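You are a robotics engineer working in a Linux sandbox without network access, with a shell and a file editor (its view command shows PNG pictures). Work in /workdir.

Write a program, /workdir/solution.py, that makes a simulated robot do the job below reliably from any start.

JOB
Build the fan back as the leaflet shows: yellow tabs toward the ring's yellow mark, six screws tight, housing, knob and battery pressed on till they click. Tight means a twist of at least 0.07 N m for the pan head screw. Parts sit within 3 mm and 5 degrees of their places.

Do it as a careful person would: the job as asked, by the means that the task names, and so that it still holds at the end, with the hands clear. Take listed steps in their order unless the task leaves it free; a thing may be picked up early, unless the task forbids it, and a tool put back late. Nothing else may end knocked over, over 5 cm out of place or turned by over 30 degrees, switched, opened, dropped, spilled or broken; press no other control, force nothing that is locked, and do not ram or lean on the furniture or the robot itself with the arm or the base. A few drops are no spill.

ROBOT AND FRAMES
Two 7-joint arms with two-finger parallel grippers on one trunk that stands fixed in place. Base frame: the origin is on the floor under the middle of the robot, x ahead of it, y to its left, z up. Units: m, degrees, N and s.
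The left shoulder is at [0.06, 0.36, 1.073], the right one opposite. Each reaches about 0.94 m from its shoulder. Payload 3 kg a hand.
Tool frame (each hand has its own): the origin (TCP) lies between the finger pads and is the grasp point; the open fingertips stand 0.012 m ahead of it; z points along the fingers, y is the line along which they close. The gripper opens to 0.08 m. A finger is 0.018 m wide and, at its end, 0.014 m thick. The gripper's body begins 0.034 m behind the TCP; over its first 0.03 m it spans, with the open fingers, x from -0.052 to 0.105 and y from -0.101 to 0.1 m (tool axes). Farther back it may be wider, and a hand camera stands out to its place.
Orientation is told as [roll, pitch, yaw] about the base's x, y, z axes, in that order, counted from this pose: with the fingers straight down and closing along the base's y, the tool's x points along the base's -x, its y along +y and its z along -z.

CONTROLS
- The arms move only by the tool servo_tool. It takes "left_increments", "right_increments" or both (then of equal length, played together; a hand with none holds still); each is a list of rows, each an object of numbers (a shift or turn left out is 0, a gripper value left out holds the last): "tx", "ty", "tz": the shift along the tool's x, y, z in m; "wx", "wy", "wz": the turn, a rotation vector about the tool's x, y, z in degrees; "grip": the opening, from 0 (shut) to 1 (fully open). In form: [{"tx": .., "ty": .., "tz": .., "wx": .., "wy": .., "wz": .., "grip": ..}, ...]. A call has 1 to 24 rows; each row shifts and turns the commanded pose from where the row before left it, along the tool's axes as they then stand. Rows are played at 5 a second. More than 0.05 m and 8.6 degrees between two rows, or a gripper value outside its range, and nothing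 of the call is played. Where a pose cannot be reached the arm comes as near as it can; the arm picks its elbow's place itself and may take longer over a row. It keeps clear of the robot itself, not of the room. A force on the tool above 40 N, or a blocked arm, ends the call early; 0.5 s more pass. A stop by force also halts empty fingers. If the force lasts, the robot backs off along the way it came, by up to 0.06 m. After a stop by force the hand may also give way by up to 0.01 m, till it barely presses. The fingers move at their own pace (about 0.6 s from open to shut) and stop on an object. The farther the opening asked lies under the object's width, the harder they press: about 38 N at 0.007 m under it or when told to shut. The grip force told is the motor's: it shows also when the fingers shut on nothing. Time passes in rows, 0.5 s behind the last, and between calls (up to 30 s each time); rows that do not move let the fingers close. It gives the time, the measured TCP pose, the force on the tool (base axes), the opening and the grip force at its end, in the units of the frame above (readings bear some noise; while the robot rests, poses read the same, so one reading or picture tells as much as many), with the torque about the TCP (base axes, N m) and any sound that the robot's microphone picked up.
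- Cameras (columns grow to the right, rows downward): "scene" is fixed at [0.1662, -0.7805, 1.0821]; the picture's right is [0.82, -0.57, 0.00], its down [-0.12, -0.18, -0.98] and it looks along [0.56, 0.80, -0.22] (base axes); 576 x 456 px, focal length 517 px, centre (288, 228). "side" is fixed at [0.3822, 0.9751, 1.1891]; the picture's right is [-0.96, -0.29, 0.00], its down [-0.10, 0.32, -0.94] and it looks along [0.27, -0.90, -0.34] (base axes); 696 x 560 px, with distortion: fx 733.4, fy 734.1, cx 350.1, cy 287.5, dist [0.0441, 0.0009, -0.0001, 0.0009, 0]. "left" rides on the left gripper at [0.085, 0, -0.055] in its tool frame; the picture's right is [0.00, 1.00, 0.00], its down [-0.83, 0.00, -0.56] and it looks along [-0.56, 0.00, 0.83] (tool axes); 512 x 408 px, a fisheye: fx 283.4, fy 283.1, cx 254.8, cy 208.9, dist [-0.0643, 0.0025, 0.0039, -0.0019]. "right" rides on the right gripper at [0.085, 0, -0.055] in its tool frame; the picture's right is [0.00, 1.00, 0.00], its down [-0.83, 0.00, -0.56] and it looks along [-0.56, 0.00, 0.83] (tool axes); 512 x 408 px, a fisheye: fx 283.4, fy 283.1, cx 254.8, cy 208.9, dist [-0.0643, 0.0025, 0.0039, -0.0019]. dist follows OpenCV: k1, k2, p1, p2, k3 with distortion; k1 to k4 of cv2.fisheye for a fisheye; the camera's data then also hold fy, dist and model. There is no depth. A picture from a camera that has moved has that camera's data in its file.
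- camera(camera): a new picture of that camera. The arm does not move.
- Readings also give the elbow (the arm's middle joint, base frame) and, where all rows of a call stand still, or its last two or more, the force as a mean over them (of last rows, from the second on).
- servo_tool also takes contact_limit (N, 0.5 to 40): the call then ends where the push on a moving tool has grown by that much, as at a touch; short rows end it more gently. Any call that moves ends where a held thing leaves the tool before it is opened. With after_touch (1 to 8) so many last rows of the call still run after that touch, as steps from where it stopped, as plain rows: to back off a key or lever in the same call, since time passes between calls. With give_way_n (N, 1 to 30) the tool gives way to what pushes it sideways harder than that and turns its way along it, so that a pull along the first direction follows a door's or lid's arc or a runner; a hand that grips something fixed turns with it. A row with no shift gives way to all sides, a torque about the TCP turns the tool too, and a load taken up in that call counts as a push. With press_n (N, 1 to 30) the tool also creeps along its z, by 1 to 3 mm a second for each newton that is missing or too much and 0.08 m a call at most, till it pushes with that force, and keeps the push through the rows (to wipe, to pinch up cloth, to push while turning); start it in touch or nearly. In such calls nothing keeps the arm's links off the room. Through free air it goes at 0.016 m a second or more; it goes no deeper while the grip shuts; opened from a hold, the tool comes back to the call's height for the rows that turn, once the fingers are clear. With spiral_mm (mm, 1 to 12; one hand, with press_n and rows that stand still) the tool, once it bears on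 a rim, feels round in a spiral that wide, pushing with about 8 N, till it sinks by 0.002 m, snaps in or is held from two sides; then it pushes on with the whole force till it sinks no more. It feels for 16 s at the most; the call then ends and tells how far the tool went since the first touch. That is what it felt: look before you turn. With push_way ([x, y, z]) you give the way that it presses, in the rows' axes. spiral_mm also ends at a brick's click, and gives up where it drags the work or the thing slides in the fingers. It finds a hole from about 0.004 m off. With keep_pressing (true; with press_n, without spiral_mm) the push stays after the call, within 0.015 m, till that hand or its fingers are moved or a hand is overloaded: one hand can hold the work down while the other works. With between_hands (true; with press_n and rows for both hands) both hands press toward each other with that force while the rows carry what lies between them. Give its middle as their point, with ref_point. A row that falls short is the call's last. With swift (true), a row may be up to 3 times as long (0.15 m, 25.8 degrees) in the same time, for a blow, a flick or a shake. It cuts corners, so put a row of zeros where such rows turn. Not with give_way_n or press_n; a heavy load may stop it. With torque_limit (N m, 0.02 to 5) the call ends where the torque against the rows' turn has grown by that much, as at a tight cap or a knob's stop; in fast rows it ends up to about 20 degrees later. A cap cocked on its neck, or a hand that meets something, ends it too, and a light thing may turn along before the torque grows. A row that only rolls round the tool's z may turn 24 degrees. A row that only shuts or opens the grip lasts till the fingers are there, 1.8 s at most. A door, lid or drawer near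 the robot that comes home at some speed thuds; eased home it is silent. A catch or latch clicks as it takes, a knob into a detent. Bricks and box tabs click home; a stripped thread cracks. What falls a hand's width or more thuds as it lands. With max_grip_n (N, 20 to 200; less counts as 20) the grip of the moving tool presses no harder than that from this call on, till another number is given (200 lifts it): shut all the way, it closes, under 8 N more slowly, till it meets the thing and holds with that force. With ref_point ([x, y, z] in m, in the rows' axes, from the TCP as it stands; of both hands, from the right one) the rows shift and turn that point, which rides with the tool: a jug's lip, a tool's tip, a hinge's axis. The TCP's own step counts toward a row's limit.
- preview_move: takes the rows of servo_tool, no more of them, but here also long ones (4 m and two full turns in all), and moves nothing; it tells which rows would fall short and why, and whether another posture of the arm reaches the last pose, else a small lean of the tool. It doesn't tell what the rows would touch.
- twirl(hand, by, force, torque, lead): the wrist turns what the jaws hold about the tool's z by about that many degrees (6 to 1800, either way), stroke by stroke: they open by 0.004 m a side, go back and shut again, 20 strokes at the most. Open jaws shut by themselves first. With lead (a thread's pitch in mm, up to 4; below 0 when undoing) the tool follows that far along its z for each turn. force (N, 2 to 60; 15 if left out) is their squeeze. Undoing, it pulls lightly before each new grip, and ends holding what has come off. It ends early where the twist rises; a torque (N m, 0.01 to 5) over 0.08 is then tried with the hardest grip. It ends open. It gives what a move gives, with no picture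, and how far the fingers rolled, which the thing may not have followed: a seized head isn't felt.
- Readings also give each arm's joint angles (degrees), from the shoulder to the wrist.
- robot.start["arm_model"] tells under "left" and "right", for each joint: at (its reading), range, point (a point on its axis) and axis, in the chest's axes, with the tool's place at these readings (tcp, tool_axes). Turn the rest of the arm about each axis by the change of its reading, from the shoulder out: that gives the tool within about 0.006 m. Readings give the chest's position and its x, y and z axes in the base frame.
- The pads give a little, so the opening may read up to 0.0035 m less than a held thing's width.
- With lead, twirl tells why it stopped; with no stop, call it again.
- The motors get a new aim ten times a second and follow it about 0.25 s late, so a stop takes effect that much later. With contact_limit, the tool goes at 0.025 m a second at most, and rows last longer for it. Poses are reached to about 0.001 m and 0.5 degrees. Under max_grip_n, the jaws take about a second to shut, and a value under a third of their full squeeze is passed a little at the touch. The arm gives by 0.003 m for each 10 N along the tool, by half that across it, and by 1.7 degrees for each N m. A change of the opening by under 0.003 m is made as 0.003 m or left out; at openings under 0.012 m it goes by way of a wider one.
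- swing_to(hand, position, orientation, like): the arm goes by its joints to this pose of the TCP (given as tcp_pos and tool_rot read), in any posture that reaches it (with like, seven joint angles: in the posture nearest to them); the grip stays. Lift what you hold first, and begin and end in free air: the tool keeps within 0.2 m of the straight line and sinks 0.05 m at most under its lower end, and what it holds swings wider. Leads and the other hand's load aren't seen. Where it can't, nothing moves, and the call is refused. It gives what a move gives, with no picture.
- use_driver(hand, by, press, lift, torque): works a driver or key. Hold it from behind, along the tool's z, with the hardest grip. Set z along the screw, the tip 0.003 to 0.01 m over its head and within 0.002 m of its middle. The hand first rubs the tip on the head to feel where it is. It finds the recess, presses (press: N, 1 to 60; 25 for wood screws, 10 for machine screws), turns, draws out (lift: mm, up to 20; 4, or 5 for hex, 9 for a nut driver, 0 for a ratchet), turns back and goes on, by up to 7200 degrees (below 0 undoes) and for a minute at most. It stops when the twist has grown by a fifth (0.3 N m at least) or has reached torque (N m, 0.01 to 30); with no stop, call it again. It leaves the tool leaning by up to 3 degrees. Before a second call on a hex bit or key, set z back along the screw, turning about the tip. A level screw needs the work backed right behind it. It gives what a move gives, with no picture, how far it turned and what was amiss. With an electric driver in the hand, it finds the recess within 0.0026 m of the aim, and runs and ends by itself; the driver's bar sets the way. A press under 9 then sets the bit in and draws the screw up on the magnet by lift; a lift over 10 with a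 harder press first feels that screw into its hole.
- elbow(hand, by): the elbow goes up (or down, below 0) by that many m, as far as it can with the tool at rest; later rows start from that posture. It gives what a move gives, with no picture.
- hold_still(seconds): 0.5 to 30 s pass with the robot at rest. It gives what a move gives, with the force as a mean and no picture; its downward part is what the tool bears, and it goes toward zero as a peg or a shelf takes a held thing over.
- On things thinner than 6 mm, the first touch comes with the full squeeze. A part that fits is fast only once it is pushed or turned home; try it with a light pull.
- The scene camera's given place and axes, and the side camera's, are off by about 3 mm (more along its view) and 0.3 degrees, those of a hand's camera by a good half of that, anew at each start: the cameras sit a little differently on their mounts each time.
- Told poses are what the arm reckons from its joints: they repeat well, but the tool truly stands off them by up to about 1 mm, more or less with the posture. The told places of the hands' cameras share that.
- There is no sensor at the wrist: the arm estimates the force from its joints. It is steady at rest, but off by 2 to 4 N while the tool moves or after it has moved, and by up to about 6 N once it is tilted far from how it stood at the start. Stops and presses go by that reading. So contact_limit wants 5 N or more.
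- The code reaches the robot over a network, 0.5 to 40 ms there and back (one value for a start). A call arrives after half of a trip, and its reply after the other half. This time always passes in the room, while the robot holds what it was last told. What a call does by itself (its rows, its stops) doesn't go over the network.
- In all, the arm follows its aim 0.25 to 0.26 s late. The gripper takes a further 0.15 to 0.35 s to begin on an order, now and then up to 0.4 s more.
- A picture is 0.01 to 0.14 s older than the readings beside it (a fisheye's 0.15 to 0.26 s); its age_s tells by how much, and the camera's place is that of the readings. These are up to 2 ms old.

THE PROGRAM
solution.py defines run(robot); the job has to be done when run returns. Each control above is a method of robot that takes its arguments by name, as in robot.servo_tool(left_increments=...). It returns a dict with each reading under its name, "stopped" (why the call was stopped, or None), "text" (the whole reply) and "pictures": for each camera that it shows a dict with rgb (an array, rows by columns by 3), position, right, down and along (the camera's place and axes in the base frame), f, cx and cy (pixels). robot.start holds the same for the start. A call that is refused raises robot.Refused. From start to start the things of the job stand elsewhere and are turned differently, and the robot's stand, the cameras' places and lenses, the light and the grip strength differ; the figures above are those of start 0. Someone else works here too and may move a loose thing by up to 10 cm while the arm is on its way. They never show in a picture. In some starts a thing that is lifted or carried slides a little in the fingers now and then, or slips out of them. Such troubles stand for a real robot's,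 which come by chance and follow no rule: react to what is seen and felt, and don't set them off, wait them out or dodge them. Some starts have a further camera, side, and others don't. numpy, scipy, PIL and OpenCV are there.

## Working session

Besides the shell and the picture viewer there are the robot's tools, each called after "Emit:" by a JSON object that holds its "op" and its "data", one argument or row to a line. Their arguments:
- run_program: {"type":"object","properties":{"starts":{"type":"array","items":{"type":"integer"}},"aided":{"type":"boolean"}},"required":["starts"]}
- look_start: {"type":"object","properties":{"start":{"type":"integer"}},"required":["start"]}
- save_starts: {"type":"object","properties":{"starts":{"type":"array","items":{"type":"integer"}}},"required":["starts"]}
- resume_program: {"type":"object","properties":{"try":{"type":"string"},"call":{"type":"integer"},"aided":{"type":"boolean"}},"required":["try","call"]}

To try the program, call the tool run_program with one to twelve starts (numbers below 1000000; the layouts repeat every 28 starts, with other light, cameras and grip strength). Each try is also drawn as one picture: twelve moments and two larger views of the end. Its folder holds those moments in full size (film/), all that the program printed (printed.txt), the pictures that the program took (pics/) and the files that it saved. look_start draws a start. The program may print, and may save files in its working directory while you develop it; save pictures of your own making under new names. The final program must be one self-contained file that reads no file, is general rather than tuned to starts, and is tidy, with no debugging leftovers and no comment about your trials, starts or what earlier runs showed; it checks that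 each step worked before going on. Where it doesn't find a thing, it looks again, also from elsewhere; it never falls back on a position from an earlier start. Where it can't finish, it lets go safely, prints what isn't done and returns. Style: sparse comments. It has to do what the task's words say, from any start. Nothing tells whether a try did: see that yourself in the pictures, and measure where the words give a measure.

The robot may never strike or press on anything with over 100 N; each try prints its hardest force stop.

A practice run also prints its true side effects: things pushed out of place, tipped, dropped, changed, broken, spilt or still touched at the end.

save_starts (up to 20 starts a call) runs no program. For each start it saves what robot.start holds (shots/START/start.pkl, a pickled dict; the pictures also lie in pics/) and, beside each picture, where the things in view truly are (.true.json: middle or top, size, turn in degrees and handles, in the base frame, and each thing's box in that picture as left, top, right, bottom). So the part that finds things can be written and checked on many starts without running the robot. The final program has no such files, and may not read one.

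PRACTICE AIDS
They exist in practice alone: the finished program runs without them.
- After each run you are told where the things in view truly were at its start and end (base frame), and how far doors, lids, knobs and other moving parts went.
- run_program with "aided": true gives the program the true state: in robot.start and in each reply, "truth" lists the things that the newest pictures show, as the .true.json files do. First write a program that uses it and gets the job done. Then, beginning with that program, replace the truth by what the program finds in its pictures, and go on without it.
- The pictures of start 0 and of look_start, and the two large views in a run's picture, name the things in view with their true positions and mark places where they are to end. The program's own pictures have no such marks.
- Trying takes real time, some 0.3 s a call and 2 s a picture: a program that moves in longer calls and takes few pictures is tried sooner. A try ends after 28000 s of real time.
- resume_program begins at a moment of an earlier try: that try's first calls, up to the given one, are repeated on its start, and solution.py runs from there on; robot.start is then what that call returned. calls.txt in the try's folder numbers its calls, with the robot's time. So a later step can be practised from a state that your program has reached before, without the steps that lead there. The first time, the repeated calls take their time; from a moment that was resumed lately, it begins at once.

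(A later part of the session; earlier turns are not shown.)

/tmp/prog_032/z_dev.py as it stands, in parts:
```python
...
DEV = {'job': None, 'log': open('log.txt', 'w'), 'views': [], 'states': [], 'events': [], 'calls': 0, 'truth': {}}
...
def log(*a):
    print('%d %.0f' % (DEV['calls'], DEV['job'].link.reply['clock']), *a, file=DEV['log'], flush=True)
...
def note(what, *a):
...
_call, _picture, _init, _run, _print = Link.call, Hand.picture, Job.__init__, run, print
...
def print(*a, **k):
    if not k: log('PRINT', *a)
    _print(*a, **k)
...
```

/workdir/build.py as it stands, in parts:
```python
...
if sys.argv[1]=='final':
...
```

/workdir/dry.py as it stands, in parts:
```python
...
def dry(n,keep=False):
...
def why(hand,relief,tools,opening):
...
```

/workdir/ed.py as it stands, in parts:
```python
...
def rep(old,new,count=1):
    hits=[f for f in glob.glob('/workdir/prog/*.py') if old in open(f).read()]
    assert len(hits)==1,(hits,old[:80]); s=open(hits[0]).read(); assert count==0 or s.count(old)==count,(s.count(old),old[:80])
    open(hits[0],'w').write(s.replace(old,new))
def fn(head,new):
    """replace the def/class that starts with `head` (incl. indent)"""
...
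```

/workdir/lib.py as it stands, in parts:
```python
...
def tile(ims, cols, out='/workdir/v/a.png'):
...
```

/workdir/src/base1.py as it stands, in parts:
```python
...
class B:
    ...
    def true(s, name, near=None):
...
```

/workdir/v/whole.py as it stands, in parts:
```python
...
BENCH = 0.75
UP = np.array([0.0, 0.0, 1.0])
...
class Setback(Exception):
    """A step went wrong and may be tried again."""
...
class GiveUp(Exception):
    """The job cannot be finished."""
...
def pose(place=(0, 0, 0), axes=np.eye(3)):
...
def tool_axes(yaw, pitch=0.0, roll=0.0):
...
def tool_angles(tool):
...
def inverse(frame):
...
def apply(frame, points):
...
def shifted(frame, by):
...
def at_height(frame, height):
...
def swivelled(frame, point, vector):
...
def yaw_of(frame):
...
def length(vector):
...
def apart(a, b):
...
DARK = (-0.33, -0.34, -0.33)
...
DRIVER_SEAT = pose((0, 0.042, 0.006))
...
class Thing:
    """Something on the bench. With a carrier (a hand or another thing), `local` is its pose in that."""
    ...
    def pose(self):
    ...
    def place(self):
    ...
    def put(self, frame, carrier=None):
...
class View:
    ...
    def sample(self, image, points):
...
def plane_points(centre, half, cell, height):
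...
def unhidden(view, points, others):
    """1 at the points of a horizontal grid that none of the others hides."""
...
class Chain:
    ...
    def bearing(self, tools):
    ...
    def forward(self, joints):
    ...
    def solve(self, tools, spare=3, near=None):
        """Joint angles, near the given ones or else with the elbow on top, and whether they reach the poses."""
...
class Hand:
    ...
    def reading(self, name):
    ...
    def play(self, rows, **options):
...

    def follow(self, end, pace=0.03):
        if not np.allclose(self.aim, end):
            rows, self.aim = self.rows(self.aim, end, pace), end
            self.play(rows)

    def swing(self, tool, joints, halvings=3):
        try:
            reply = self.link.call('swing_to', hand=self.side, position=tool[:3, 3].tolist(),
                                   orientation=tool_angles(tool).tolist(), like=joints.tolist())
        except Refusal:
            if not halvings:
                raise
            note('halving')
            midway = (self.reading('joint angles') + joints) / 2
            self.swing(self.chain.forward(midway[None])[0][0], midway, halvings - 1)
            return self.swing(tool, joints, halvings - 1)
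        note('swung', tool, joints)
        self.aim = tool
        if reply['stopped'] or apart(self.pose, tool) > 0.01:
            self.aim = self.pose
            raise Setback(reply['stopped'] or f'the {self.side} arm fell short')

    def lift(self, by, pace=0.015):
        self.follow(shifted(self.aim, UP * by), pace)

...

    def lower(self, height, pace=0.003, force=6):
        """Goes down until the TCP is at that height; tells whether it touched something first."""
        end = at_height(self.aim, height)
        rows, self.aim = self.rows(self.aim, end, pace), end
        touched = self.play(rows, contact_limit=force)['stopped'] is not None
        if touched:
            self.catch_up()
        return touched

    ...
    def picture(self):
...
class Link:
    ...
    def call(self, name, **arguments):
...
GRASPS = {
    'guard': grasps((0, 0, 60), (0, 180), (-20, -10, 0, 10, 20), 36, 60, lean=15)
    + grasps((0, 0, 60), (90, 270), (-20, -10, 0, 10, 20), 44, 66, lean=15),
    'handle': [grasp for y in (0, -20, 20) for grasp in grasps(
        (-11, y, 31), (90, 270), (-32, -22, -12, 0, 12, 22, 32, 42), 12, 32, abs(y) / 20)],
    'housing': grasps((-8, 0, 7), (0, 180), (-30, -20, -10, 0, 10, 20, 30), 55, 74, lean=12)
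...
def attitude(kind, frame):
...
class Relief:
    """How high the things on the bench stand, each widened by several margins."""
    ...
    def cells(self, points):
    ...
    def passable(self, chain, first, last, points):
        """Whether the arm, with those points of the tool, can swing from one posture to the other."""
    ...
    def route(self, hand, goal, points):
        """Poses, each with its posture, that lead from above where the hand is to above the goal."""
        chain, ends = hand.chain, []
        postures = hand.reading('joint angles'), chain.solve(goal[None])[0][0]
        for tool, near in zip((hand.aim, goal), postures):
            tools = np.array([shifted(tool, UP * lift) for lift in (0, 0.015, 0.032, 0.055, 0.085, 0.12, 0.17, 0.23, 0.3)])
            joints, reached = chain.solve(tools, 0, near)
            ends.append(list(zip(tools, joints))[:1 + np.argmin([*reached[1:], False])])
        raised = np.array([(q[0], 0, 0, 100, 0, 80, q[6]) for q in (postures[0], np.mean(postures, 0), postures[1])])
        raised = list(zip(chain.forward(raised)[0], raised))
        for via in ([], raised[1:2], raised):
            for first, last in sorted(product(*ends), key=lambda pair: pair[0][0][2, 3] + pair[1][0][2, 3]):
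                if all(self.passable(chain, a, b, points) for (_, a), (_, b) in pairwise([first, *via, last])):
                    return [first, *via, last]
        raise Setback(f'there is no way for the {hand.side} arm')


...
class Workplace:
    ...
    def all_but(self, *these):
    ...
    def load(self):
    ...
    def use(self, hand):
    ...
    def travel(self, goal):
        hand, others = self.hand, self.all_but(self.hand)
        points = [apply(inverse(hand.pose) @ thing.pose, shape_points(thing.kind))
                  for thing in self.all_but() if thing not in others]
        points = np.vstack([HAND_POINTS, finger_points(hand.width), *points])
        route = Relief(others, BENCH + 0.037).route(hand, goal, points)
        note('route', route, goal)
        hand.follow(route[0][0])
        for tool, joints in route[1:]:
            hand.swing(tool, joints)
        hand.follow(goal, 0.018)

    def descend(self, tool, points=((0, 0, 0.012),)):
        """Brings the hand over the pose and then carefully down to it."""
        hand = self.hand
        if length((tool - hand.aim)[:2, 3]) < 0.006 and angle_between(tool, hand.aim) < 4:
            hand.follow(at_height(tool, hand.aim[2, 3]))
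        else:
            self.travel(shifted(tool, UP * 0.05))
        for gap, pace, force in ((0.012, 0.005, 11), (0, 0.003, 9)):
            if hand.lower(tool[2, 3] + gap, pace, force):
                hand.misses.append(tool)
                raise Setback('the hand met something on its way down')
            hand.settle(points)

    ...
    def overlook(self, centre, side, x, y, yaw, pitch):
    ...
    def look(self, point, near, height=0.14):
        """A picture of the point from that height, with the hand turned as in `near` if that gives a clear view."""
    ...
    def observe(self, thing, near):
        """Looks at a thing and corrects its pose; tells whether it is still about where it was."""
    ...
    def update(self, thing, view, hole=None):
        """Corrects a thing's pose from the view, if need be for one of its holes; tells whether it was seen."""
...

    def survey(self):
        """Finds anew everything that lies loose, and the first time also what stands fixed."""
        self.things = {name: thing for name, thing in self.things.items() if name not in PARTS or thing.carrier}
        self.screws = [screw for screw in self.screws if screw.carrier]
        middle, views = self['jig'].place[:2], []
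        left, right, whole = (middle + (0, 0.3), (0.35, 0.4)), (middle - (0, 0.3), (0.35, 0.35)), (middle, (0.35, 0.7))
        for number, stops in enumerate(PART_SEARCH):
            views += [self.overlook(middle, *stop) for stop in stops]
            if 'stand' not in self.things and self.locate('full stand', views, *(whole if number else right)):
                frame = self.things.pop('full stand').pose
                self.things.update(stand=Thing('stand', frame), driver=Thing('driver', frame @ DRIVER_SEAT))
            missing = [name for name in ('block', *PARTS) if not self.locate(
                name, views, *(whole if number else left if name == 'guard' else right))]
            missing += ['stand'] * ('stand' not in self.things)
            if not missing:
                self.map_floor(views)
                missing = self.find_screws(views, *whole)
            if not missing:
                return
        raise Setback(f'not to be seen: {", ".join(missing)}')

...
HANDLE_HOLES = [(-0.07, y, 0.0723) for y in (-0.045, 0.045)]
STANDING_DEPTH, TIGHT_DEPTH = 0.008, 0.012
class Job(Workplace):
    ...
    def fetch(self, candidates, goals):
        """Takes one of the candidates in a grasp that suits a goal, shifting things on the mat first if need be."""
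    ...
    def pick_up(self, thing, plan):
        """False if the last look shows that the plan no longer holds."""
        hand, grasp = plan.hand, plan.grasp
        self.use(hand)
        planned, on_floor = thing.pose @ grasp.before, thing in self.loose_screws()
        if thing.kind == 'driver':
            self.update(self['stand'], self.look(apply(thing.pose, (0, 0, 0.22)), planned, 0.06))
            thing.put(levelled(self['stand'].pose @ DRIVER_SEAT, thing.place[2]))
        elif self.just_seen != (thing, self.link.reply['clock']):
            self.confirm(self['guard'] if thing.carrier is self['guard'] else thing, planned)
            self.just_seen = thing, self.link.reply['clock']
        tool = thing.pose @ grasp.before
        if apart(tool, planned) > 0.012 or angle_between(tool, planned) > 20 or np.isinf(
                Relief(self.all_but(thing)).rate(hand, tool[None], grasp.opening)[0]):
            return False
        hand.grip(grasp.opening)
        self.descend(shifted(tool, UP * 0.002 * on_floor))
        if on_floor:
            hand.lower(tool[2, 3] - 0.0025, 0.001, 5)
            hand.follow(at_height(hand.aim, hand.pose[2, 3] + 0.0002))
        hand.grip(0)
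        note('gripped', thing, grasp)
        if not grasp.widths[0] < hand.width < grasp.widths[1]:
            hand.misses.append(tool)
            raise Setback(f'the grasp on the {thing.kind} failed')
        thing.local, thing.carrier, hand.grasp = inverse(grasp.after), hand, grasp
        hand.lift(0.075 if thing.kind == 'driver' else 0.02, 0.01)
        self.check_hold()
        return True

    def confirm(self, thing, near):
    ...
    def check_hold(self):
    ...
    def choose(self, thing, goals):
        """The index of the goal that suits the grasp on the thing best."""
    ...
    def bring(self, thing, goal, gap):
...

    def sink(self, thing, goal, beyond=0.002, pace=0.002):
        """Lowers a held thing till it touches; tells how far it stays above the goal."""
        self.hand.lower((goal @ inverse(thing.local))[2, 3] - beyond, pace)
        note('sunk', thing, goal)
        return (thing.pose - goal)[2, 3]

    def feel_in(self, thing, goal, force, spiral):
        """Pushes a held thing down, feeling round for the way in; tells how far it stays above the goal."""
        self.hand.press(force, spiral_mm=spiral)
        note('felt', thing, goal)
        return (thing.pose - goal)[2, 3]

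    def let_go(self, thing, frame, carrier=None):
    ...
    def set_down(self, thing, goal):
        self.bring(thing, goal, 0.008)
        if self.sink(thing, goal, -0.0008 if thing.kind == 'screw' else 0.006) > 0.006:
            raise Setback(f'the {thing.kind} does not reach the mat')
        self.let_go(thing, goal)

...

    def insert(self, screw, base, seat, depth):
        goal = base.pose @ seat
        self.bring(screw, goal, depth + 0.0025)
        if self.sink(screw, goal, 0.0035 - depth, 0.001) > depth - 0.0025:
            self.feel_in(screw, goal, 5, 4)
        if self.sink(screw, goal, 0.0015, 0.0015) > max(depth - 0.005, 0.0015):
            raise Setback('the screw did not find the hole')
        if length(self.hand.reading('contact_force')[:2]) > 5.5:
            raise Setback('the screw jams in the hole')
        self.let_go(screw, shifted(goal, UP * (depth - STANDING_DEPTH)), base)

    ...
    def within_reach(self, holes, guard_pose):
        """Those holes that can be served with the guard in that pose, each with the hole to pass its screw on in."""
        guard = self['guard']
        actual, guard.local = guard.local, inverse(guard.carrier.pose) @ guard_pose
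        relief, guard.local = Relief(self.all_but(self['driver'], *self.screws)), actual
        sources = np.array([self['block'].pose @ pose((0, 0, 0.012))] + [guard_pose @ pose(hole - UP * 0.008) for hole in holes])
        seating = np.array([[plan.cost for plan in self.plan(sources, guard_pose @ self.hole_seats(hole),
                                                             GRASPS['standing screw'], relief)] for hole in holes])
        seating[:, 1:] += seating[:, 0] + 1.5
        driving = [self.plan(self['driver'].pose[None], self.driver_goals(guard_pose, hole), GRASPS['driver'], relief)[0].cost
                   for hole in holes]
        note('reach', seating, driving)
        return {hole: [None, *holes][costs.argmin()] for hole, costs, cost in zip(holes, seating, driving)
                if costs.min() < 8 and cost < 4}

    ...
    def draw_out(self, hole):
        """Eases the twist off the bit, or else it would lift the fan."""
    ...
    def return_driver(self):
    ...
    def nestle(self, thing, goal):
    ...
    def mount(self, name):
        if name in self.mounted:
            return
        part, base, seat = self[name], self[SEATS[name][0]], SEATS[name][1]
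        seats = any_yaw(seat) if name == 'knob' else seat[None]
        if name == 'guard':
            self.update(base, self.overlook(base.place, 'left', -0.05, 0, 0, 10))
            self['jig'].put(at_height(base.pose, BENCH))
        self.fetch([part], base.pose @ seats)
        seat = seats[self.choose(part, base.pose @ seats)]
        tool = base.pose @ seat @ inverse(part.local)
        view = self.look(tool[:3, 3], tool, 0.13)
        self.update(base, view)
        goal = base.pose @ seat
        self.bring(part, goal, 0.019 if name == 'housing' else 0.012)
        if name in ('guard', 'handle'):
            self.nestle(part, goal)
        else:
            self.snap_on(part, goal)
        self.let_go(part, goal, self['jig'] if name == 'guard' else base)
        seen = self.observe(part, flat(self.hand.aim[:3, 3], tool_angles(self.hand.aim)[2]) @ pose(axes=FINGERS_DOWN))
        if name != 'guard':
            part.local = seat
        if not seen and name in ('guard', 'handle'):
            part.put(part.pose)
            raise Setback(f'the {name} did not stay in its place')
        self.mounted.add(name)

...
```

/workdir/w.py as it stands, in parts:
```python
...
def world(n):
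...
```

```bash
cd /workdir && grep -a "screws \[" runs/033_start9/log.txt | head -5 | cut -c1-260; ./lg 033_start9 195 215 | cut -c1-130;  ./lg 033_start9 265 280 | cut -c1-130; ./lg 033_start9 305 325 | cut -c1-130; python - <<'E'
import pickle,numpy as np
V=pickle.load(open('/workdir/runs/033_start9/views.pkl','rb'))
seen={}
for i,v in enumerate(V):
    for t in v['truth']:
        if t['name']=='pan head screw': seen.setdefault((tuple(np.round(np.array(t['centre'])*200).astype(int)*5),t.get('tilt')),[]).append(i)
print('; '.join(f'{list(map(int,k[0]))} t{k[1]} v{v[0]}-{v[-1]}' for k,v in seen.items() if len(v)>2))
E
```

```text
47 67   screws [(0.93, 'l', 805, -233), (0.92, 'l', 808, -194), (0.92, 'l', 564, -201), (0.91, 'l', 890, -107), (0.87, 'l', 597, -163), (0.87, 'l', 875, -155), (0.69, 'l', 760, 204), (0.63, 'l', 540, 98)]
244 427   screws [(0.93, 'l', 805, -232), (0.93, 'i', 569, -134), (0.93, 'l', 624, -218), (0.9, 'l', 890, -107), (0.89, 'i', 841, -133), (0.87, 'i', 841, 130), (0.87, 'i', 570, 134), (0.81, 'l', 874, -155)]
308 545   screws [(0.93, 'l', 805, -233), (0.9, 'l', 639, -226), (0.9, 'l', 890, -107), (0.88, 'l', 875, -156), (0.81, 'l', 864, 19), (0.62, 'l', 869, -311)]
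352 641   screws [(0.93, 'i', 570, -134), (0.93, 'l', 805, -232), (0.92, 'l', 590, -206), (0.9, 'l', 890, -107), (0.89, 'i', 841, -134), (0.87, 'i', 571, 134), (0.86, 'i', 841, 129), (0.85, 'l', 874, -155), (0.72, 'l', 760, 204)]
195 brought [-.3 .3 7.1] F [0 1 0] w 7.6 err [2.7 .2 .4] tilt 80 [0 1 -180]
196 sunk [-.1 .2 .8] F [-2 1 2] w 7.6 err [2.5 .2 -.3] tilt 80 
198 plan lying screw [596.4 -215.4 751.8] left .8 direct [0 45 180]
200 route via 1
204 see screw v25 .92 [2.3 -.3 0] -11.2 err [.9 0 -.5] tilt 80 [.92 .78 .73]
211 gripped w 7.6 z -1 err [.8 -.1 1.5] tilt 80
214 halving
215 ! stopped (left hand): the held thing left the tool
215 swung off [-4 -1 7 4 1 1 -61] 42.1
215 PRINT stand_screw_ahead: stopped (left hand): the held thing left the tool
268 see screw v35 .96 [-1.7 3 0] 2.2 err [-.9 .3 -.5] tilt 80 [.96 .83 .71]
276 gripped w 7.6 z .5 err [0 .7 -.1] tilt 81
279 ! stopped (right hand): the held thing left the tool
279 swung off [-5 1 6 2 -49 5 14] 62.0
279 PRINT stand_screw_ahead: stopped (right hand): the held thing left the tool
308 STEP stand_screw_ahead ()
308 plan lying screw [639.1 -217.3 751.8] right 5.9 detour [0 0 -180]
312 see screw v44 .83 [-.1 -.7 0] -.3 err [1 1.9 .5] tilt 79 [.83 .72 .73]
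320 gripped w 17.3 z -.7 err [11.9 1.1 .9] tilt 80
323 ! stopped (right hand): the held thing left the tool
323 swung off [1 1 0 -2 1 1 -46] 8.3
323 PRINT stand_screw_ahead: stopped (right hand): the held thing left the tool
[875, -155, 755] t79 v0-60; [805, -230, 755] t79 v0-60; [600, -165, 755] t80 v0-19; [890, -105, 755] t79 v0-60; [565, -200, 755] t79 v0-15; [805, -195, 755] t79 v4-24; [660, -235, 770] t0 v18-60; [660, -265, 770] t0 v23-60; [625, -215, 755] t80 v26-34; [640, -225, 755] t79 v36-44; [590, -205, 755] t80 v45-53; [615, -245, 755] t80 v54-56
```

```bash
cd /workdir && cat > t23.py <<'E'
import re,glob,sys
for f in sorted(glob.glob('runs/0[23]*/log.txt')):
    L=open(f).read().split('\n'); g=None; n=sum('gripped' in l for l in L); out=[]
    for i,l in enumerate(L):
        if ' plan ' in l: p=l
        if 'gripped' in l: g=l
        if '!' in l and 'left the tool' in l:
            out.append('%s %s +%dcalls +%ds'%(l.split()[0],re.search(r'plan (.*?\])',p).group(1),int(l.split()[0])-int(g.split()[0]),int(l.split()[1])-int(g.split()[1])))
    if n>3: print(f.split('/')[1],n,'grips',out)
E
python t23.py; ./lg 033_start6 515 560 | cut -c1-150; ./lg 033_start6 1235 1290 | cut -c1-150
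```

```text
022_start14 15 grips ['407 lying screw [406.3, -185.4, 751.8] +2calls +8s', '522 lying screw [396.1, -169.0, 751.8] +1calls +1s']
022_start2 12 grips []
026_start14 9 grips []
026_start2 24 grips []
027_start2 13 grips []
031_start2 5 grips []
032_start11 27 grips []
032_start13 25 grips []
032_start14 21 grips ['61 lying screw [391.2, -181.0, 751.8] +2calls +3s', '134 lying screw [594.9, -128.5, 751.8] +3calls +5s']
032_start2 24 grips []
032_start21 18 grips []
032_start3 15 grips ['124 lying screw [715.3, -325.6, 751.8] +2calls +5s']
033_start12 17 grips []
033_start16 14 grips []
033_start19 32 grips []
033_start21 31 grips []
033_start3 17 grips []
033_start4 19 grips ['259 lying screw [717.2, -289.0, 751.8] +3calls +4s']
033_start6 37 grips ['119 lying screw [581.7, -253.9, 751.8] +2calls +3s', '211 lying screw [589.5, -254.0, 751.8] +3calls +4s', '524 standing screw [689.6, -136.6, 762.0] +2calls +2s', '1242 knob [705.1, -270.4, 750.0] +2calls +3s']
033_start9 13 grips ['215 lying screw [596.4, -215.4, 751.8] +4calls +5s', '279 lying screw [616.4, -250.4, 751.8] +3calls +6s', '323 lying screw [639.1, -217.3, 751.8] +3calls +7s']
517 see block v71 .67 [1.2 1.3 0] 0 [.67 .6 .6]
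517 see screw v71 1.02 [0 0 0] 0 err [-.8 .4 0] [.8 .76 .88 1.02]
522 gripped w 7.8 z .3 err [-.8 .7 -.3] tilt 2
524 ! stopped in row 2 (right hand): the held thing left the tool
524 PRINT seat_screw: stopped in row 2 (right hand): the held thing left the tool
554 STEP seat_screw ((-.0919 -.0919 .0065) None)
554 plan standing screw [690.7 -165.4 762] right 1.7 direct [0 15 0]
558 see block v80 .61 [-.3 -.5 0] -.3 [.73 .71 .48]
558 see screw v80 1.03 [0 0 0] 0 err [-.3 .9 0] [.83 .77 .9 1.03]
1240 gripped w 22.8 z .2 err [.4 -.4 .3] 
1242 ! heard: thud / stopped in row 6 (right hand): the held thing left the tool
1242 PRINT mount: stopped in row 6 (right hand): the held thing left the tool
1271 STEP mount ('knob',)
1271 plan knob [702.2 -273.9 750] right .8 direct [0 -10 -20]
1276 see knob v144 .87 [-.5 -.3 0] 0 err [.3 .2 -.5] 
1281 gripped w 22.8 z 0 err [-1 -.3 .5] 
1286 see housing v145 .71 [2.8 0 0] 1.1 err [-.4 .6 0] yaw -.1 
1289 brought [.5 .4 12.1] F [1 -2 3] w 22.8 err [.2 -.9 -.1] [0 -10 90]
1290 sunk [0 1.9 .9] F [2 1 5] w 22.8 err [-.3 -.4 .1] tilt 1 
```

```bash
cd /workdir && cat ed.py && cat > e1.py <<'E'
from ed import *
fn('    def follow(', '''    def follow(self, *poses, pace=0.03):
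        rows = [row for start, end in pairwise((self.aim, *poses)) if not np.allclose(start, end)
                for row in self.rows(start, end, pace)]
        self.aim = poses[-1]
        if rows:
            self.play(rows)
''')
fn('    def swing(', '''    def swing(self, tool, joints, stride=35):
        """Goes by short strides, since the robot may choose a way of its own for a long one."""
        start = self.reading('joint angles')
        postures = np.linspace(start, joints, int(np.abs(joints - start).max() / stride) + 2)[1:]
        for aim, posture in zip([*self.chain.forward(postures)[0][:-1], tool], postures):
            note('swinging', posture)
            try:
                reply = self.link.call('swing_to', hand=self.side, position=aim[:3, 3].tolist(),
                                       orientation=tool_angles(aim).tolist(), like=posture.tolist())
            except Refusal:
                note('halving')
                if stride < 15:
                    raise
                return self.swing(tool, joints, stride / 2)
            note('swung', aim, posture)
            self.aim = aim
            if reply['stopped'] or apart(self.pose, aim) > 0.01:
                self.aim = self.pose
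                raise Setback(reply['stopped'] or f'the {self.side} arm fell short')
''')
rep("self.follow(shifted(self.aim, UP * by), pace)", "self.follow(shifted(self.aim, UP * by), pace=pace)")
rep("hand.follow(goal, 0.018)", "hand.follow(goal, pace=0.018)")
rep('''    def lower(self, height, pace=0.003, force=6):
        """Goes down until the TCP is at that height; tells whether it touched something first."""''','''    def probe(self, height, pace=0.003, force=6):
        """Goes down or up until the TCP is at that height; tells whether something stopped it first."""''')
import re,glob
for f in glob.glob('prog/*.py'):
    s=open(f).read(); open(f,'w').write(s.replace('hand.lower(','hand.probe('))
rep('''        hand.lift(0.075 if thing.kind == 'driver' else 0.02, 0.01)
        self.check_hold()
        return True
''','''        self.lift_off(thing, 0.075 if thing.kind == 'driver' else 0.02, carrier)
        return True

    def lift_off(self, thing, by, carrier=None):
        hand, height = self.hand, self.hand.aim[2, 3]
        if hand.probe(height + by, 0.005, 20):
            hand.probe(height, 0.005, 35)
            self.let_go(thing, thing.pose, carrier)
            raise Setback(f'the {thing.kind} is stuck')
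        self.check_hold()
''')
rep("        thing.local, thing.carrier, hand.grasp = inverse(grasp.after), hand, grasp\n","        carrier, thing.carrier = thing.carrier, hand\n        thing.local, hand.grasp = inverse(grasp.after), grasp\n")
fn('    def feel_in(', '''    def dab_in(self, thing, goal, slack, play, lift, tries):
        """Dabs round the goal, at the likeliest spots first, till a held thing sinks to within `slack` of it."""
        spots = plane_points(goal[:3, 3], (7 * play, 7 * play), play / 3, 0)[..., :2].reshape(-1, 2)
        odds = np.exp(-length(spots - goal[:2, 3]) / play)
        for _ in range(tries):
            if self.sink(thing, goal) < slack:
                return
            odds *= 1 - 0.97 * np.exp(-(length(spots - thing.place[:2]) / (1.4 * play)) ** 4)
            above = shifted(self.hand.aim, UP * max(lift - (thing.pose - goal)[2, 3], 0.0012))
            self.hand.follow(above, shifted(above, np.append(spots[odds.argmax()] - thing.place[:2], 0)), pace=0.015)
        raise Setback(f'the {thing.kind} does not go into its place')
''')
fn('    def insert(', '''    def insert(self, screw, base, seat, depth):
        goal = base.pose @ seat
        self.bring(screw, goal, depth + 0.0025)
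        self.dab_in(screw, goal, depth / 4, 0.0007, 0, 45)
        self.let_go(screw, shifted(goal, UP * (depth - STANDING_DEPTH)), base)
''')
rep("    def sink(self, thing, goal, beyond=0.002, pace=0.002):","    def sink(self, thing, goal, beyond=0.002):")
rep("        self.hand.probe((goal @ inverse(thing.local))[2, 3] - beyond, pace)\n","        self.hand.probe((goal @ inverse(thing.local))[2, 3] - beyond, {'screw': 0.0012, 'driver': 0.003}.get(thing.kind, 0.002))\n")
rep("        if self.sink(thing, goal, -0.0008 if thing.kind == 'screw' else 0.006) > 0.006:","        if all(self.sink(thing, goal, -0.0008 if thing.kind == 'screw' else 0.006) > 0.012 for _ in range(2)):")
E
grep -n "nestle\|feel_in" prog/*.py
```

```text
import glob
def rep(old,new,count=1):
    hits=[f for f in glob.glob('/workdir/prog/*.py') if old in open(f).read()]
    assert len(hits)==1,(hits,old[:80]); s=open(hits[0]).read(); assert count==0 or s.count(old)==count,(s.count(old),old[:80])
    open(hits[0],'w').write(s.replace(old,new))
def fn(head,new):
    """replace the def/class that starts with `head` (incl. indent)"""
    hits=[f for f in glob.glob('/workdir/prog/[a-y]*.py') if '\n'+head in open(f).read()]
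    assert len(hits)==1,(hits,head); L=open(hits[0]).read().split('\n')
    i=[k for k,l in enumerate(L) if l.startswith(head)]; assert len(i)==1,head; i=i[0]; ind=len(head)-len(head.lstrip()); j=i+1
    while j<len(L) and (not L[j].strip() or len(L[j])-len(L[j].lstrip())>ind): j+=1
    e=j
    while not L[e-1].strip(): e-=1
    L[i:(e if new else j)]=new.strip('\n').split('\n') if new else []
    open(hits[0],'w').write('\n'.join(L).rstrip('\n')+'\n')
prog/f_job.py:179:    def feel_in(self, thing, goal, force, spiral):
prog/f_job.py:237:            self.feel_in(screw, goal, 5, 4)
prog/f_job.py:407:        self.nestle(guard, goal)
prog/f_job.py:411:    def nestle(self, thing, goal):
prog/f_job.py:413:            self.feel_in(thing, goal, 6, 3)
prog/f_job.py:433:            self.nestle(part, goal)
prog/f_job.py:448:            self.feel_in(part, goal, force, 4)
```

```bash
cd /workdir && python - <<'E'
s=open('e1.py').read()
a=s.index("fn('    def feel_in(',"); b=s.index('rep("    def sink(self')
s=s[:a]+'''rep("    def feel_in(", \'\'\'    def dabs(self, thing, goal, play, lift, tries):
        """Lowers a held thing at spot after spot round the goal, the likeliest first; yields how far it stays above it."""
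        spots = plane_points(goal[:3, 3], (7 * play, 7 * play), play / 3, 0)[..., :2].reshape(-1, 2)
        odds = np.exp(-length(spots - goal[:2, 3]) / play)
        self.bring(thing, goal, lift)
        for _ in range(tries):
            yield self.sink(thing, goal)
            odds *= 1 - 0.97 * np.exp(-(length(spots - thing.place[:2]) / (1.3 * play)) ** 4)
            above = shifted(self.hand.aim, UP * max(lift - (thing.pose - goal)[2, 3], 0.002))
            self.hand.follow(above, shifted(above, np.append(spots[odds.argmax()] - thing.place[:2], 0)), pace=0.015)
        raise Setback(f'the {thing.kind} does not go into its place')

    def feel_in(\'\'\')
fn('    def insert(', \'\'\'    def insert(self, screw, base, seat, depth):
        goal, rim, slack = base.pose @ seat, depth, 0.001 + depth / 7
        for height in self.dabs(screw, goal, 0.0007, depth + 0.0025, 45):
            rim = max(rim, min(height, depth + 0.002))
            if slack < height < rim - 0.0012:
                self.feel_in(screw, goal, 5, 1.5)
                height = self.sink(screw, goal)
            if height < slack:
                return self.let_go(screw, shifted(goal, UP * (depth - STANDING_DEPTH)), base)
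\'\'\')
'''+s[b:]
s+='''
fn('    def nestle(', \'\'\'    def nestle(self, thing, goal, lift):
        next(height for height in self.dabs(thing, goal, 0.0013, lift, 14) if height < 0.0018)
\'\'\')
rep("""        self.bring(guard, goal, 0.022)
        self.nestle(guard, goal)
""","""        self.nestle(guard, goal, 0.022)
""")
rep("""        self.bring(part, goal, 0.019 if name == 'housing' else 0.012)
        if name in ('guard', 'handle'):
            self.nestle(part, goal)
""","""        if name in ('guard', 'handle'):
            self.nestle(part, goal, 0.012)
""")
rep("""        self.sink(part, goal, 0)
""","""        self.bring(part, goal, 0.019 if part.kind == 'housing' else 0.012)
        self.sink(part, goal, 0)
""")
fn('    def return_driver(', \'\'\'    def return_driver(self):
        driver, goal = self['driver'], self['stand'].pose @ DRIVER_SEAT
        if driver.carrier is not None:
            next(height for height in self.dabs(driver, goal, 0.002, 0.068, 24) if height < 0.022)
            self.let_go(driver, goal)
\'\'\')
rep("            if apart(frame, thing.pose) < 0.005:\\n","            if apart(frame, thing.pose) < 0.011:\\n")
rep("""                driver.put(shifted(driver.pose, (goal[:3, 3] - tip) * (1, 1, 0)), hand)
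""","")
fn('    def draw_out(', \'\'\'    def draw_out(self):
        """Eases the twist off the bit, or else it would lift the fan."""
        hand, tip, down = self.hand, self['driver'].place, self.hand.aim[2, 3]
        for _ in range(4):
            hand.lift(0.006)
            for _ in range(4):
                hand.follow(swivelled(hand.aim, tip, UP * np.copysign(5, hand.reading('wrist_torque')[2] + 0.2)))
                if abs(hand.reading('wrist_torque')[2]) < 0.3:
                    break
            before = self.round_tip()
            hand.follow(*(shifted(swivelled(hand.aim, tip, UP * (step % 2 * 2)), UP * 0.0025 * step) for step in range(1, 9)))
            likeness = np.corrcoef(before, self.round_tip())[0, 1]
            note('likeness', likeness.round(2), hand.reading('contact_force')[2].round())
            if likeness < 0.85:
                return
            hand.probe(down - 0.002)
        raise GiveUp('the bit sticks in a screw')

    def round_tip(self):
        """What the camera shows round the driver's tip; it stays the same if the fan hangs on the bit."""
        view, tip = self.hand.picture(), self['driver'].place
        return view.sample(view.log.mean(2), plane_points(tip, (0.02, 0.02), 0.001, tip[2])).ravel()
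\'\'\')
rep("self.draw_out(hole)","self.draw_out()")
rep("""        if name == 'guard':
            self.update(base, self.overlook(base.place, 'left', -0.05, 0, 0, 10))
            self['jig'].put(at_height(base.pose, BENCH))
""","")
rep("""                self.things['jig'] = Thing('jig', at_height(self['ring'].pose, BENCH))
""","""                self.update(self['ring'], self.overlook(self['ring'].place, 'left', -0.05, 0, 0, 10))
                self.things['jig'] = Thing('jig', at_height(self['ring'].pose, BENCH))
""")
rep("""    clear = unhidden(view, points, others)
    if support is not None:
""","""    clear = unhidden(view, points, others)
    if support is not None:
        clear &= unhidden(view, points, [Thing(support.kind, support.pose, [s for s in support.solids[1:] if s.tone != DARK])])
""")
rep("""        for frame, score in found[:6 - len(self.screws)]:
            if score > 0.8:
                self.screws.append(Thing('screw', frame))
                self.screws[-1].put(frame, self['block'] if attitude('screw', frame) == 'standing screw' else None)
""","""        for frame, score in found:
            if score > 0.6 and len(self.screws) < 6:
                screw = Thing('screw', frame)
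                screw.put(frame, self['block'] if attitude('screw', frame) == 'standing screw' else None)
                if (score > 0.87 or self.observe(screw, self.nearest_hand(screw))) and all(
                        length(apply(screw.pose - other.pose, (0, 0, 0.012))) > 0.005 for other in self.screws):
                    self.screws.append(screw)
""")
rep("""    def park(self, hand):""","""    def nearest_hand(self, thing):
        \\"\\"\\"Calls on the hand that is nearest to the thing, and tells an easy pose for it there.\\"\\"\\"
        self.use(min(self.hands.values(), key=lambda hand: length(hand.chain.shoulder - thing.place)))
        return pose(thing.place, tool_axes(self.hand.chain.bearing(thing.pose), -15))

    def park(self, hand):""")
rep("""    elif what == 'swung':
""","""    elif what == 'swinging': DEV['swing'] = J.link.reply['clock'], np.abs(h.reading('joint angles') - a[0]).max()
    elif what == 'swung':
        t = J.link.reply['clock'] - DEV['swing'][0] - DEV['think']
        if t > 1.6 + DEV['swing'][1] / 40: log('  slow swing %.1f s for %.0f' % (t, DEV['swing'][1]))
""")
rep("    DEV['calls'] += 1; r = _call(self, name, **k)\\n","    DEV['calls'] += 1; DEV['think'] = time.process_time() - DEV.get('cpu', 0); r = _call(self, name, **k); DEV['cpu'] = time.process_time()\\n")
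rep("    if not k: log('PRINT', *a)\\n","""    if not k:
        log('PRINT', *a); P = DEV.setdefault('prints', []); P.append(a)
        if P[-3:] == [a] * 3 and 'left the tool' not in str(a) or len(P) > 14: _print(*a); raise KeyboardInterrupt
""")
'''
open('e1.py','w').write(s)
E
python e1.py && python build.py dev && sed -n 1,200p dry.py | cut -c1-200 | head -70
```

```text
1949 lines
from w import *
import lib, tr, types
class Fake:
    class Refused(Exception): pass
    def __init__(s,start): s.start=start; s.t=0; s.calls=0; s.short=0
    def setp(s,h,T,q=None):
        q,ok=h.chain.solve(T[None],0,h.reading('joint angles') if q is None else q); s.short+=not ok[0]
        s.T[h.side]=T
        return {h.side+'_tcp_pos':T[:3,3],h.side+'_tool_rot':tool_angles(T),h.side+'_joint angles':q[0],'clock':s.t,'stopped':None,'text':'heard: snap click'}
    def servo_tool(s,**k):
        side='left' if 'left_increments' in k else 'right'; h=s.job.hands[side]; T=s.T[side]; o={}
        for r in k[side+'_increments']:
            T=T@pose([r.get(a,0) for a in('tx','ty','tz')],turn([r.get(a,0) for a in('wx','wy','wz')])); s.t+=.2
            if 'grip' in r: o[side+'_width']=r['grip']*.08 or s.w; s.t+=.8
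        s.t+=.5; s.calls+=1
        return {**s.setp(h,T),**o}
    def swing_to(s,hand,position,orientation,like):
        s.t+=2; return s.setp(s.job.hands[hand],pose(position,tool_axes(*orientation[::-1])),like)
def dry(n,keep=False):
    J=world(n); R=Fake(J.link.reply); J.link.robot=R; R.job=J; R.T={k:h.aim for k,h in J.hands.items()}; C=J['jig'].place; log=[]
    def nt(*a):
        if a[0]=='plan':
            p=a[2]; log.append('%s%s%s%.1f'%('' if a[3] else '~',attitude(a[1].kind,a[1].pose)[:2],p.hand.side[0].upper() if p.hand else '-',p.cost))
            if p.grasp: R.w=np.mean(p.grasp.widths)
        if a[0]=='route' and len(a[1])>2: log.append('v')
        if a[0]=='reach': J.reach=a
    lib.note=nt
    def pr(*a):
        log.append('['+' '.join(a)+']')
        for t in J.loose_screws(): log.append('%s'%((t.place-C)[:2].round(3)))
        raise GiveUp('')
    lib.print=pr
    Hand.picture=lambda s:None
    J.update=lambda *a:True
    def fr(goal):
        J.hand.follow(shifted(goal@inverse(J['driver'].local),-UP*.002)); return goal[2,3]+.005
    J.find_recess=fr
    t=time.time()
    try: J.build()
    except GiveUp as e: log.append('GIVEUP '+str(e))
    r='%d %s cpu %ds sim %ds short %d: %s'%(n,C[:2].round(2),time.time()-t,R.t,R.short,' '.join(log)[-900:])
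    return (J,r) if keep else r
def why(hand,relief,tools,opening):
    f=relief.gaps(apply(tools,finger_points(opening)))[0]>=-.0005; b=relief.gaps(apply(tools,HAND_POINTS))[0]>=.002
    q,r=hand.chain.solve(tools); r2=hand.chain.solve(shifted(tools,UP*.06))[1]; u=relief.gaps(hand.chain.underside(q))[3]>.01
    return np.select([~r,~r2,~f,~b,~u],['.',',','f','b','u'],'#')
def table(J,thing,choices,frame=None,side='right',extra=(),without=()):
    R=Relief([*J.all_but(thing,*without),*extra]); frame=thing.pose if frame is None else frame; rows={}
    for g in choices:
        T=frame@g.before; a=tool_angles(T); rows.setdefault(round(a[1]),[]).append((round(a[2])%360,why(J.hands[side],R,T[None],g.opening)[0]))
    for p in sorted(rows): print('   %4d'%p,' '.join('%d%s'%x for x in sorted(rows[p])) if len(rows[p])<9 else ''.join(x[1] for x in sorted(rows[p])))
def draw(J):
    R=Relief(J.all_but()); C=J['jig'].place; c=R.cells(C); im=np.clip((R.layers[0][c[0]-170:c[0]+260,c[1]-400:c[1]+130]-BENCH)/.12,0,1)**.5*255
    return cv2.applyColorMap(im.astype(np.uint8)[::-1,::-1],cv2.COLORMAP_TURBO)
if __name__=='__main__':
    from multiprocessing import Pool
    ns=[int(a) for a in sys.argv[1:]] or range(28)
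    if len(ns)==1:
        import cProfile,pstats; p=cProfile.Profile(); print(p.runcall(dry,ns[0])); pstats.Stats(p).sort_stats('cumtime').print_stats(22)
    else:
        for r in Pool(2).imap_unordered(dry,ns): print(r,flush=True)
```

```bash
cd /workdir && export OMP_NUM_THREADS=1 OPENBLAS_NUM_THREADS=1 && python - <<'E'
from ed import *
rep("""        self.fetch([part], base.pose @ seats)
        seat = seats[self.choose(part, base.pose @ seats)]
        tool = base.pose @ seat @ inverse(part.local)
        view = self.look(tool[:3, 3], tool, 0.13)
        self.update(base, view)
""","""        if name == 'guard':
            self.sight_ring()
        self.fetch([part], base.pose @ seats)
        seat = seats[self.choose(part, base.pose @ seats)]
        if name != 'guard':
            tool = base.pose @ seat @ inverse(part.local)
            self.update(base, self.look(tool[:3, 3], tool, 0.13))
""")
rep("""                self.update(self['ring'], self.overlook(self['ring'].place, 'left', -0.05, 0, 0, 10))
""","""                self.sight_ring()
""")
rep("""    def survey(self):""","""    def sight_ring(self):
        self.update(self['ring'], self.overlook(self['ring'].place, 'left', -0.05, 0, 0, 10))

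    def survey(self):""")
s=open('dry.py').read().replace("    J.find_recess=fr\n","    J.find_recess=fr; J.round_tip=lambda:np.random.rand(99)\n"); open('dry.py','w').write(s)
E
cat > t24.py <<'E'
from dry import *
J,r=dry(int(sys.argv[1]),True); print(r); print(np.round(J.reach[1],1),np.round(J.reach[2],1), J.tight, yaw_of(J['guard'].pose))
E
(python t24.py 4 & python t24.py 21; wait) 2>&1 | tail -20
```

```text
4 [0.81 0.1 ] cpu 45s sim 808s short 0: lyR0.1 lyR2.4 ~lyR1.4 lyR0.1 ~lyR0.6 lyR0.1 ~lyR2.6 lyR0.5 ~lyR1.8 lyR0.5 guL0.0 stR1.7 stL3.4 v v stR1.6 drR0.0 guL0.6 v stR3.0 drR0.0 GIVEUP a screw hole is out of reach
[[inf inf]] [inf] {(-0.0919, 0.0919, 0.0065), (0.0919, -0.0919, 0.0065), (-0.0919, -0.0919, 0.0065)} 89.93599910669175
21 [0.61 0.1 ] cpu 120s sim 775s short 1: ~lyR0.8 lyR0.0 ~lyR0.9 lyR0.0 ~lyR3.2 lyR0.3 ~lyR0.7 lyR0.0 ~inR2.6 lyL0.7 v ~haL0.8 ~lyR12.7 v lyR2.6 guL0.0 stL1.1 stL1.1 stL1.8 stL2.3 drR0.6 [tighten: there is no way for the right arm] GIVEUP 
[[1.  4.  5.  5.3 6.5]
 [1.  4.  5.  5.3 6.6]
 [1.7 4.7 5.7 5.6 8.8]
 [2.3 5.3 6.3 8.2 6.8]] [0.6 0.6 0.6 0.6] {(0.0919, -0.0919, 0.0065), (-0.0919, 0.0919, 0.0065), (0.0919, 0.0919, 0.0065)} -90.1836547373193
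```

```bash
cd /workdir && export OMP_NUM_THREADS=1 OPENBLAS_NUM_THREADS=1 && python - <<'E'
from ed import *
rep("if costs.min() < 8 and cost < 4}","if costs.min() < 14 and cost < 7}")
E
cat > t25.py <<'E'
from dry import *
_r=Relief.route
def route(self,hand,goal,points):
    try: return _r(self,hand,goal,points)
    except Setback:
        pickle.dump((self,hand.chain,hand.aim,hand.reading('joint angles'),goal,points),open('v/route.pkl','wb'))
        print(hand.aim[:3,3],tool_angles(hand.aim).round(),hand.reading('joint angles').round()); print(goal[:3,3],tool_angles(goal).round(),hand.chain.solve(goal[None])); raise
Relief.route=route
J,r=dry(int(sys.argv[1]),True); print(r)
E
(python t25.py 4 & python t25.py 21; wait) 2>&1 | tail -20
```

```text
4 [0.81 0.1 ] cpu 61s sim 1071s short 0: lyR0.1 lyR2.4 ~lyR1.4 lyR0.1 ~lyR0.6 lyR0.1 ~lyR2.6 lyR0.5 ~lyR1.8 lyR0.5 guL0.0 stR1.7 stL3.4 v v stR1.6 drR0.0 guL0.6 v stR3.0 stL4.9 v stR2.9 drR0.0 ~haR2.3 haR0.3 stR1.2 drR0.0 GIVEUP a screw hole is out of reach
[0.69883136 0.19040084 1.01682532] [  0. -30. -20.] [ 55.  65. -27.  34.  -3.  71.  67.]
[0.5150323  0.19098999 1.05882532] [ -0. -30. -15.] (array([[ 56.32991892,  25.39946729,   0.        ,  89.52425124,
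        -33.41489238,  59.32143757,  87.28732681]]), array([ True]))
21 [0.61 0.1 ] cpu 119s sim 775s short 1: ~lyR0.8 lyR0.0 ~lyR0.9 lyR0.0 ~lyR3.2 lyR0.3 ~lyR0.7 lyR0.0 ~inR2.6 lyL0.7 v ~haL0.8 ~lyR12.7 v lyR2.6 guL0.0 stL1.1 stL1.1 stL1.8 stL2.3 drR0.6 [tighten: there is no way for the right arm] GIVEUP 
```

```bash
cd /workdir && export OMP_NUM_THREADS=1 OPENBLAS_NUM_THREADS=1 && python - <<'E'
from ed import *
rep("""        for via in ([], raised[1:2], raised):
            for first, last in sorted(product(*ends), key=lambda pair: pair[0][0][2, 3] + pair[1][0][2, 3]):
                if all(self.passable(chain, a, b, points) for (_, a), (_, b) in pairwise([first, *via, last])):
                    return [first, *via, last]
""","""        pairs = sorted(product(*ends), key=lambda pair: pair[0][0][2, 3] + pair[1][0][2, 3])
        routes = [[first, *via, last] for via in ([], raised[1:2], raised) for first, last in pairs]
        aside = np.random.default_rng(0).normal(np.mean(postures, 0), 14, (400, 7)).clip(*chain.limits.T)
        routes += [[ends[0][-1], via, ends[1][-1]] for via in zip(chain.forward(aside)[0], aside)]
        for route in routes:
            if all(self.passable(chain, a, b, points) for (_, a), (_, b) in pairwise(route)):
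                return route
""")
E
cat > t24.py <<'E'
from dry import *
J,r=dry(int(sys.argv[1]),True); print(r); print(np.round(J.reach[1],1),np.round(J.reach[2],1), yaw_of(J['guard'].pose))
if 'GIVEUP' in r:
  R=Relief(J.all_but(*J.screws))
  for hole in HANDLE_HOLES:
    if hole in J.tight: continue
    print(apply(J['guard'].pose,hole))
    for side in J.hands:
        G=GRASPS['standing screw']
        for k in range(0,len(G),24):
            T=np.array([pose(apply(J['guard'].pose,hole)-UP*.007)@g.before for g in G[k:k+24]])
            print(side,tool_angles(T[0]).round()[1],''.join(why(J.hands[side],R,T,.019)))
E
(python t24.py 4 & python t24.py 21; wait) 2>&1 | tail -40
```

```text
left 0.0 bbbbbbff,ffffbbbbffffffb
left 9.0 bbbbbfff.fffbbbbbfffffff
left 15.0 fbbbffff.fffbbbbbfffffff
left 22.0 ffbfffff.,fbbbbbbfffffff
left 30.0 ffffffff.,fbbbbbbbffffff
left -22.0 bbbbbbf.fffffffffffffffb
left -15.0 bbbbbbf.fffffbbffffffffb
left -9.0 bbbbbbf,fffffbbbffffffff
left 0.0 bbbbbfff,fffbbbbbfffffff
left 9.0 fbbbffff.fffbbbbbbffffff
left 15.0 fbbfffff.ffbbbbbbbffffff
left 22.0 ffffffff.,fbbbbbb#ffffff
left -30.0 bb#bbb..fffffffffffffffb
left -22.0 bbbbbff.ffffffbffffffffb
left -15.0 bbbbbff.fffffbbbffffffff
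left -9.0 bbbbbff,ffffbbbbbfffffff
left 0.0 fbbbbfff,ffbbbbbbbffffff
left 9.0 fbbfffff.ffbbbbbbbffffff
left 15.0 ffbfffff.ffbbbbbb#bfffff
right -15.0 bbbbbbbfff...........ffb
right -9.0 bbbbbbffff..........,ffb
right 0.0 bbbbbbfffffffbbbbf.ffffb
right 9.0 ........ffffbbbbbfffff,.
right 15.0 .........fffbbbbbfffff..
right 22.0 .........ffbbbbbbfffff..
right 30.0 .........ffbbbbbb.fff...
right -22.0 bbbbbbffff...........ffb
right -15.0 bbbbbbffff...........ffb
right -9.0 bbbbbbffff,.........ffff
right 0.0 bbbbbfffffffbbbbbf.fffff
right 9.0 ........ffffbbbbbbffff,.
right 15.0 .........ffbbbbbbbffff..
right 22.0 .........ffbbbbbb,ffff..
right -30.0 bb#bbbfff............ffb
right -22.0 bbbbbfffff...........ffb
right -15.0 bbbbbfffff...........fff
right -9.0 bbbbbfffff,.........ffff
right 0.0 fbbbbffffffbbbbbbb.fffff
right 9.0 ........,ffbbbbbbbffff..
right 15.0 .........ffbbbbbb#bfff..
```

```bash
cd /workdir && export OMP_NUM_THREADS=1 OPENBLAS_NUM_THREADS=1 && cat > t24.py <<'E'
from dry import *
J,r=dry(int(sys.argv[1]),True); print(r[-300:]); print(np.round(J.reach[1],1),np.round(J.reach[2],1), yaw_of(J['guard'].pose))
for hole in HANDLE_HOLES: print(hole in J.tight, apply(J['guard'].pose,hole).round(3), J.within_reach([hole],J['guard'].pose), np.round(J.reach[1],1),np.round(J.reach[2],1))
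E
(python t24.py 4 & python t24.py 21; wait) 2>&1 | tail -40
```

```text
4 [0.81 0.1 ] cpu 55s sim 1071s short 0: lyR0.1 lyR2.4 ~lyR1.4 lyR0.1 ~lyR0.6 lyR0.1 ~lyR2.6 lyR0.5 ~lyR1.8 lyR0.5 guL0.0 stR1.7 stL3.4 v v stR1.6 drR0.0 guL0.6 v stR3.0 stL4.9 v stR2.9 drR0.0 ~haR2.3 haR0.3 stR1.2 drR0.0 GIVEUP a screw hole is out of reach
[[3.4 6.8]] [inf] 89.93599910669175
False [0.85  0.029 0.857] {} [[inf inf]] [inf]
True [0.76  0.029 0.857] {(-0.07, 0.045, 0.0723): None} [[1.1 4.5]] [0.]
21 [0.61 0.1 ] cpu 105s sim 775s short 1: ~lyR0.8 lyR0.0 ~lyR0.9 lyR0.0 ~lyR3.2 lyR0.3 ~lyR0.7 lyR0.0 ~inR2.6 lyL0.7 v ~haL0.8 ~lyR12.7 v lyR2.6 guL0.0 stL1.1 stL1.1 stL1.8 stL2.3 drR0.6 [tighten: there is no way for the right arm] GIVEUP 
[[1.  4.  5.  5.3 6.5]
 [1.  4.  5.  5.3 6.6]
 [1.7 4.7 5.7 5.6 8.8]
 [2.3 5.3 6.3 8.2 6.8]] [0.6 0.6 0.6 0.6] -90.1836547373193
False [0.562 0.169 0.857] {(-0.07, -0.045, 0.0723): None} [[0.  1.5]] [0.6]
False [0.652 0.169 0.857] {(-0.07, 0.045, 0.0723): None} [[0.  1.5]] [0.6]
```

```bash
cd /workdir && export OMP_NUM_THREADS=1 && cat > t26.py <<'E'
from w import *
ims=[]
for n in (4,0,6):
    im=cv2.imread(glob.glob(f'shots/{n}/pics/*scene.png')[0]); ims.append(cv2.resize(im,(420,330)))
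for n in (4,0,6):
    J=world(n); R=Relief(J.all_but()); x,y=np.moveaxis(R.cells(J.floor),-1,0)
    im=np.dstack([J.foreign*200,(R.layers[0][x,y]>BENCH+.001)*200,0*x]).astype(np.uint8).transpose(1,0,2)[::-1,::-1]
    ims.append(cv2.resize(im,None,fx=1.5,fy=1.5)); m=J.floor[~J.foreign]; row=J.floor[140][~J.foreign[140]]; print(n,J['jig'].place,row[:,0].min(),row[:,0].max())
tile(ims,3)
E
python t26.py; python - <<'E'
import json,glob
for n in (4,0,6):
    for t in json.load(open(glob.glob(f'/workdir/shots/{n}/pics/*scene.true.json')[0])):
        if not any(k in t['name'] for k in ('screw','guard','ring','knob','batt','hous','handle')): print(n,{k:v for k,v in t.items() if k!='box'})
E
```

```text
4 [0.80546087 0.09940818 0.75      ] 0.5904609 1.2554609
0 [0.75491128 0.09999857 0.75      ] 0.5349113 0.9599113
6 [0.70532215 0.09941934 0.75      ] 0.49032214 0.93532217Traceback (most recent call last):
  File "<stdin>", line 4, in <module>
  File "<stdin>", line 4, in <genexpr>
TypeError: string indices must be integers, not 'str'
```

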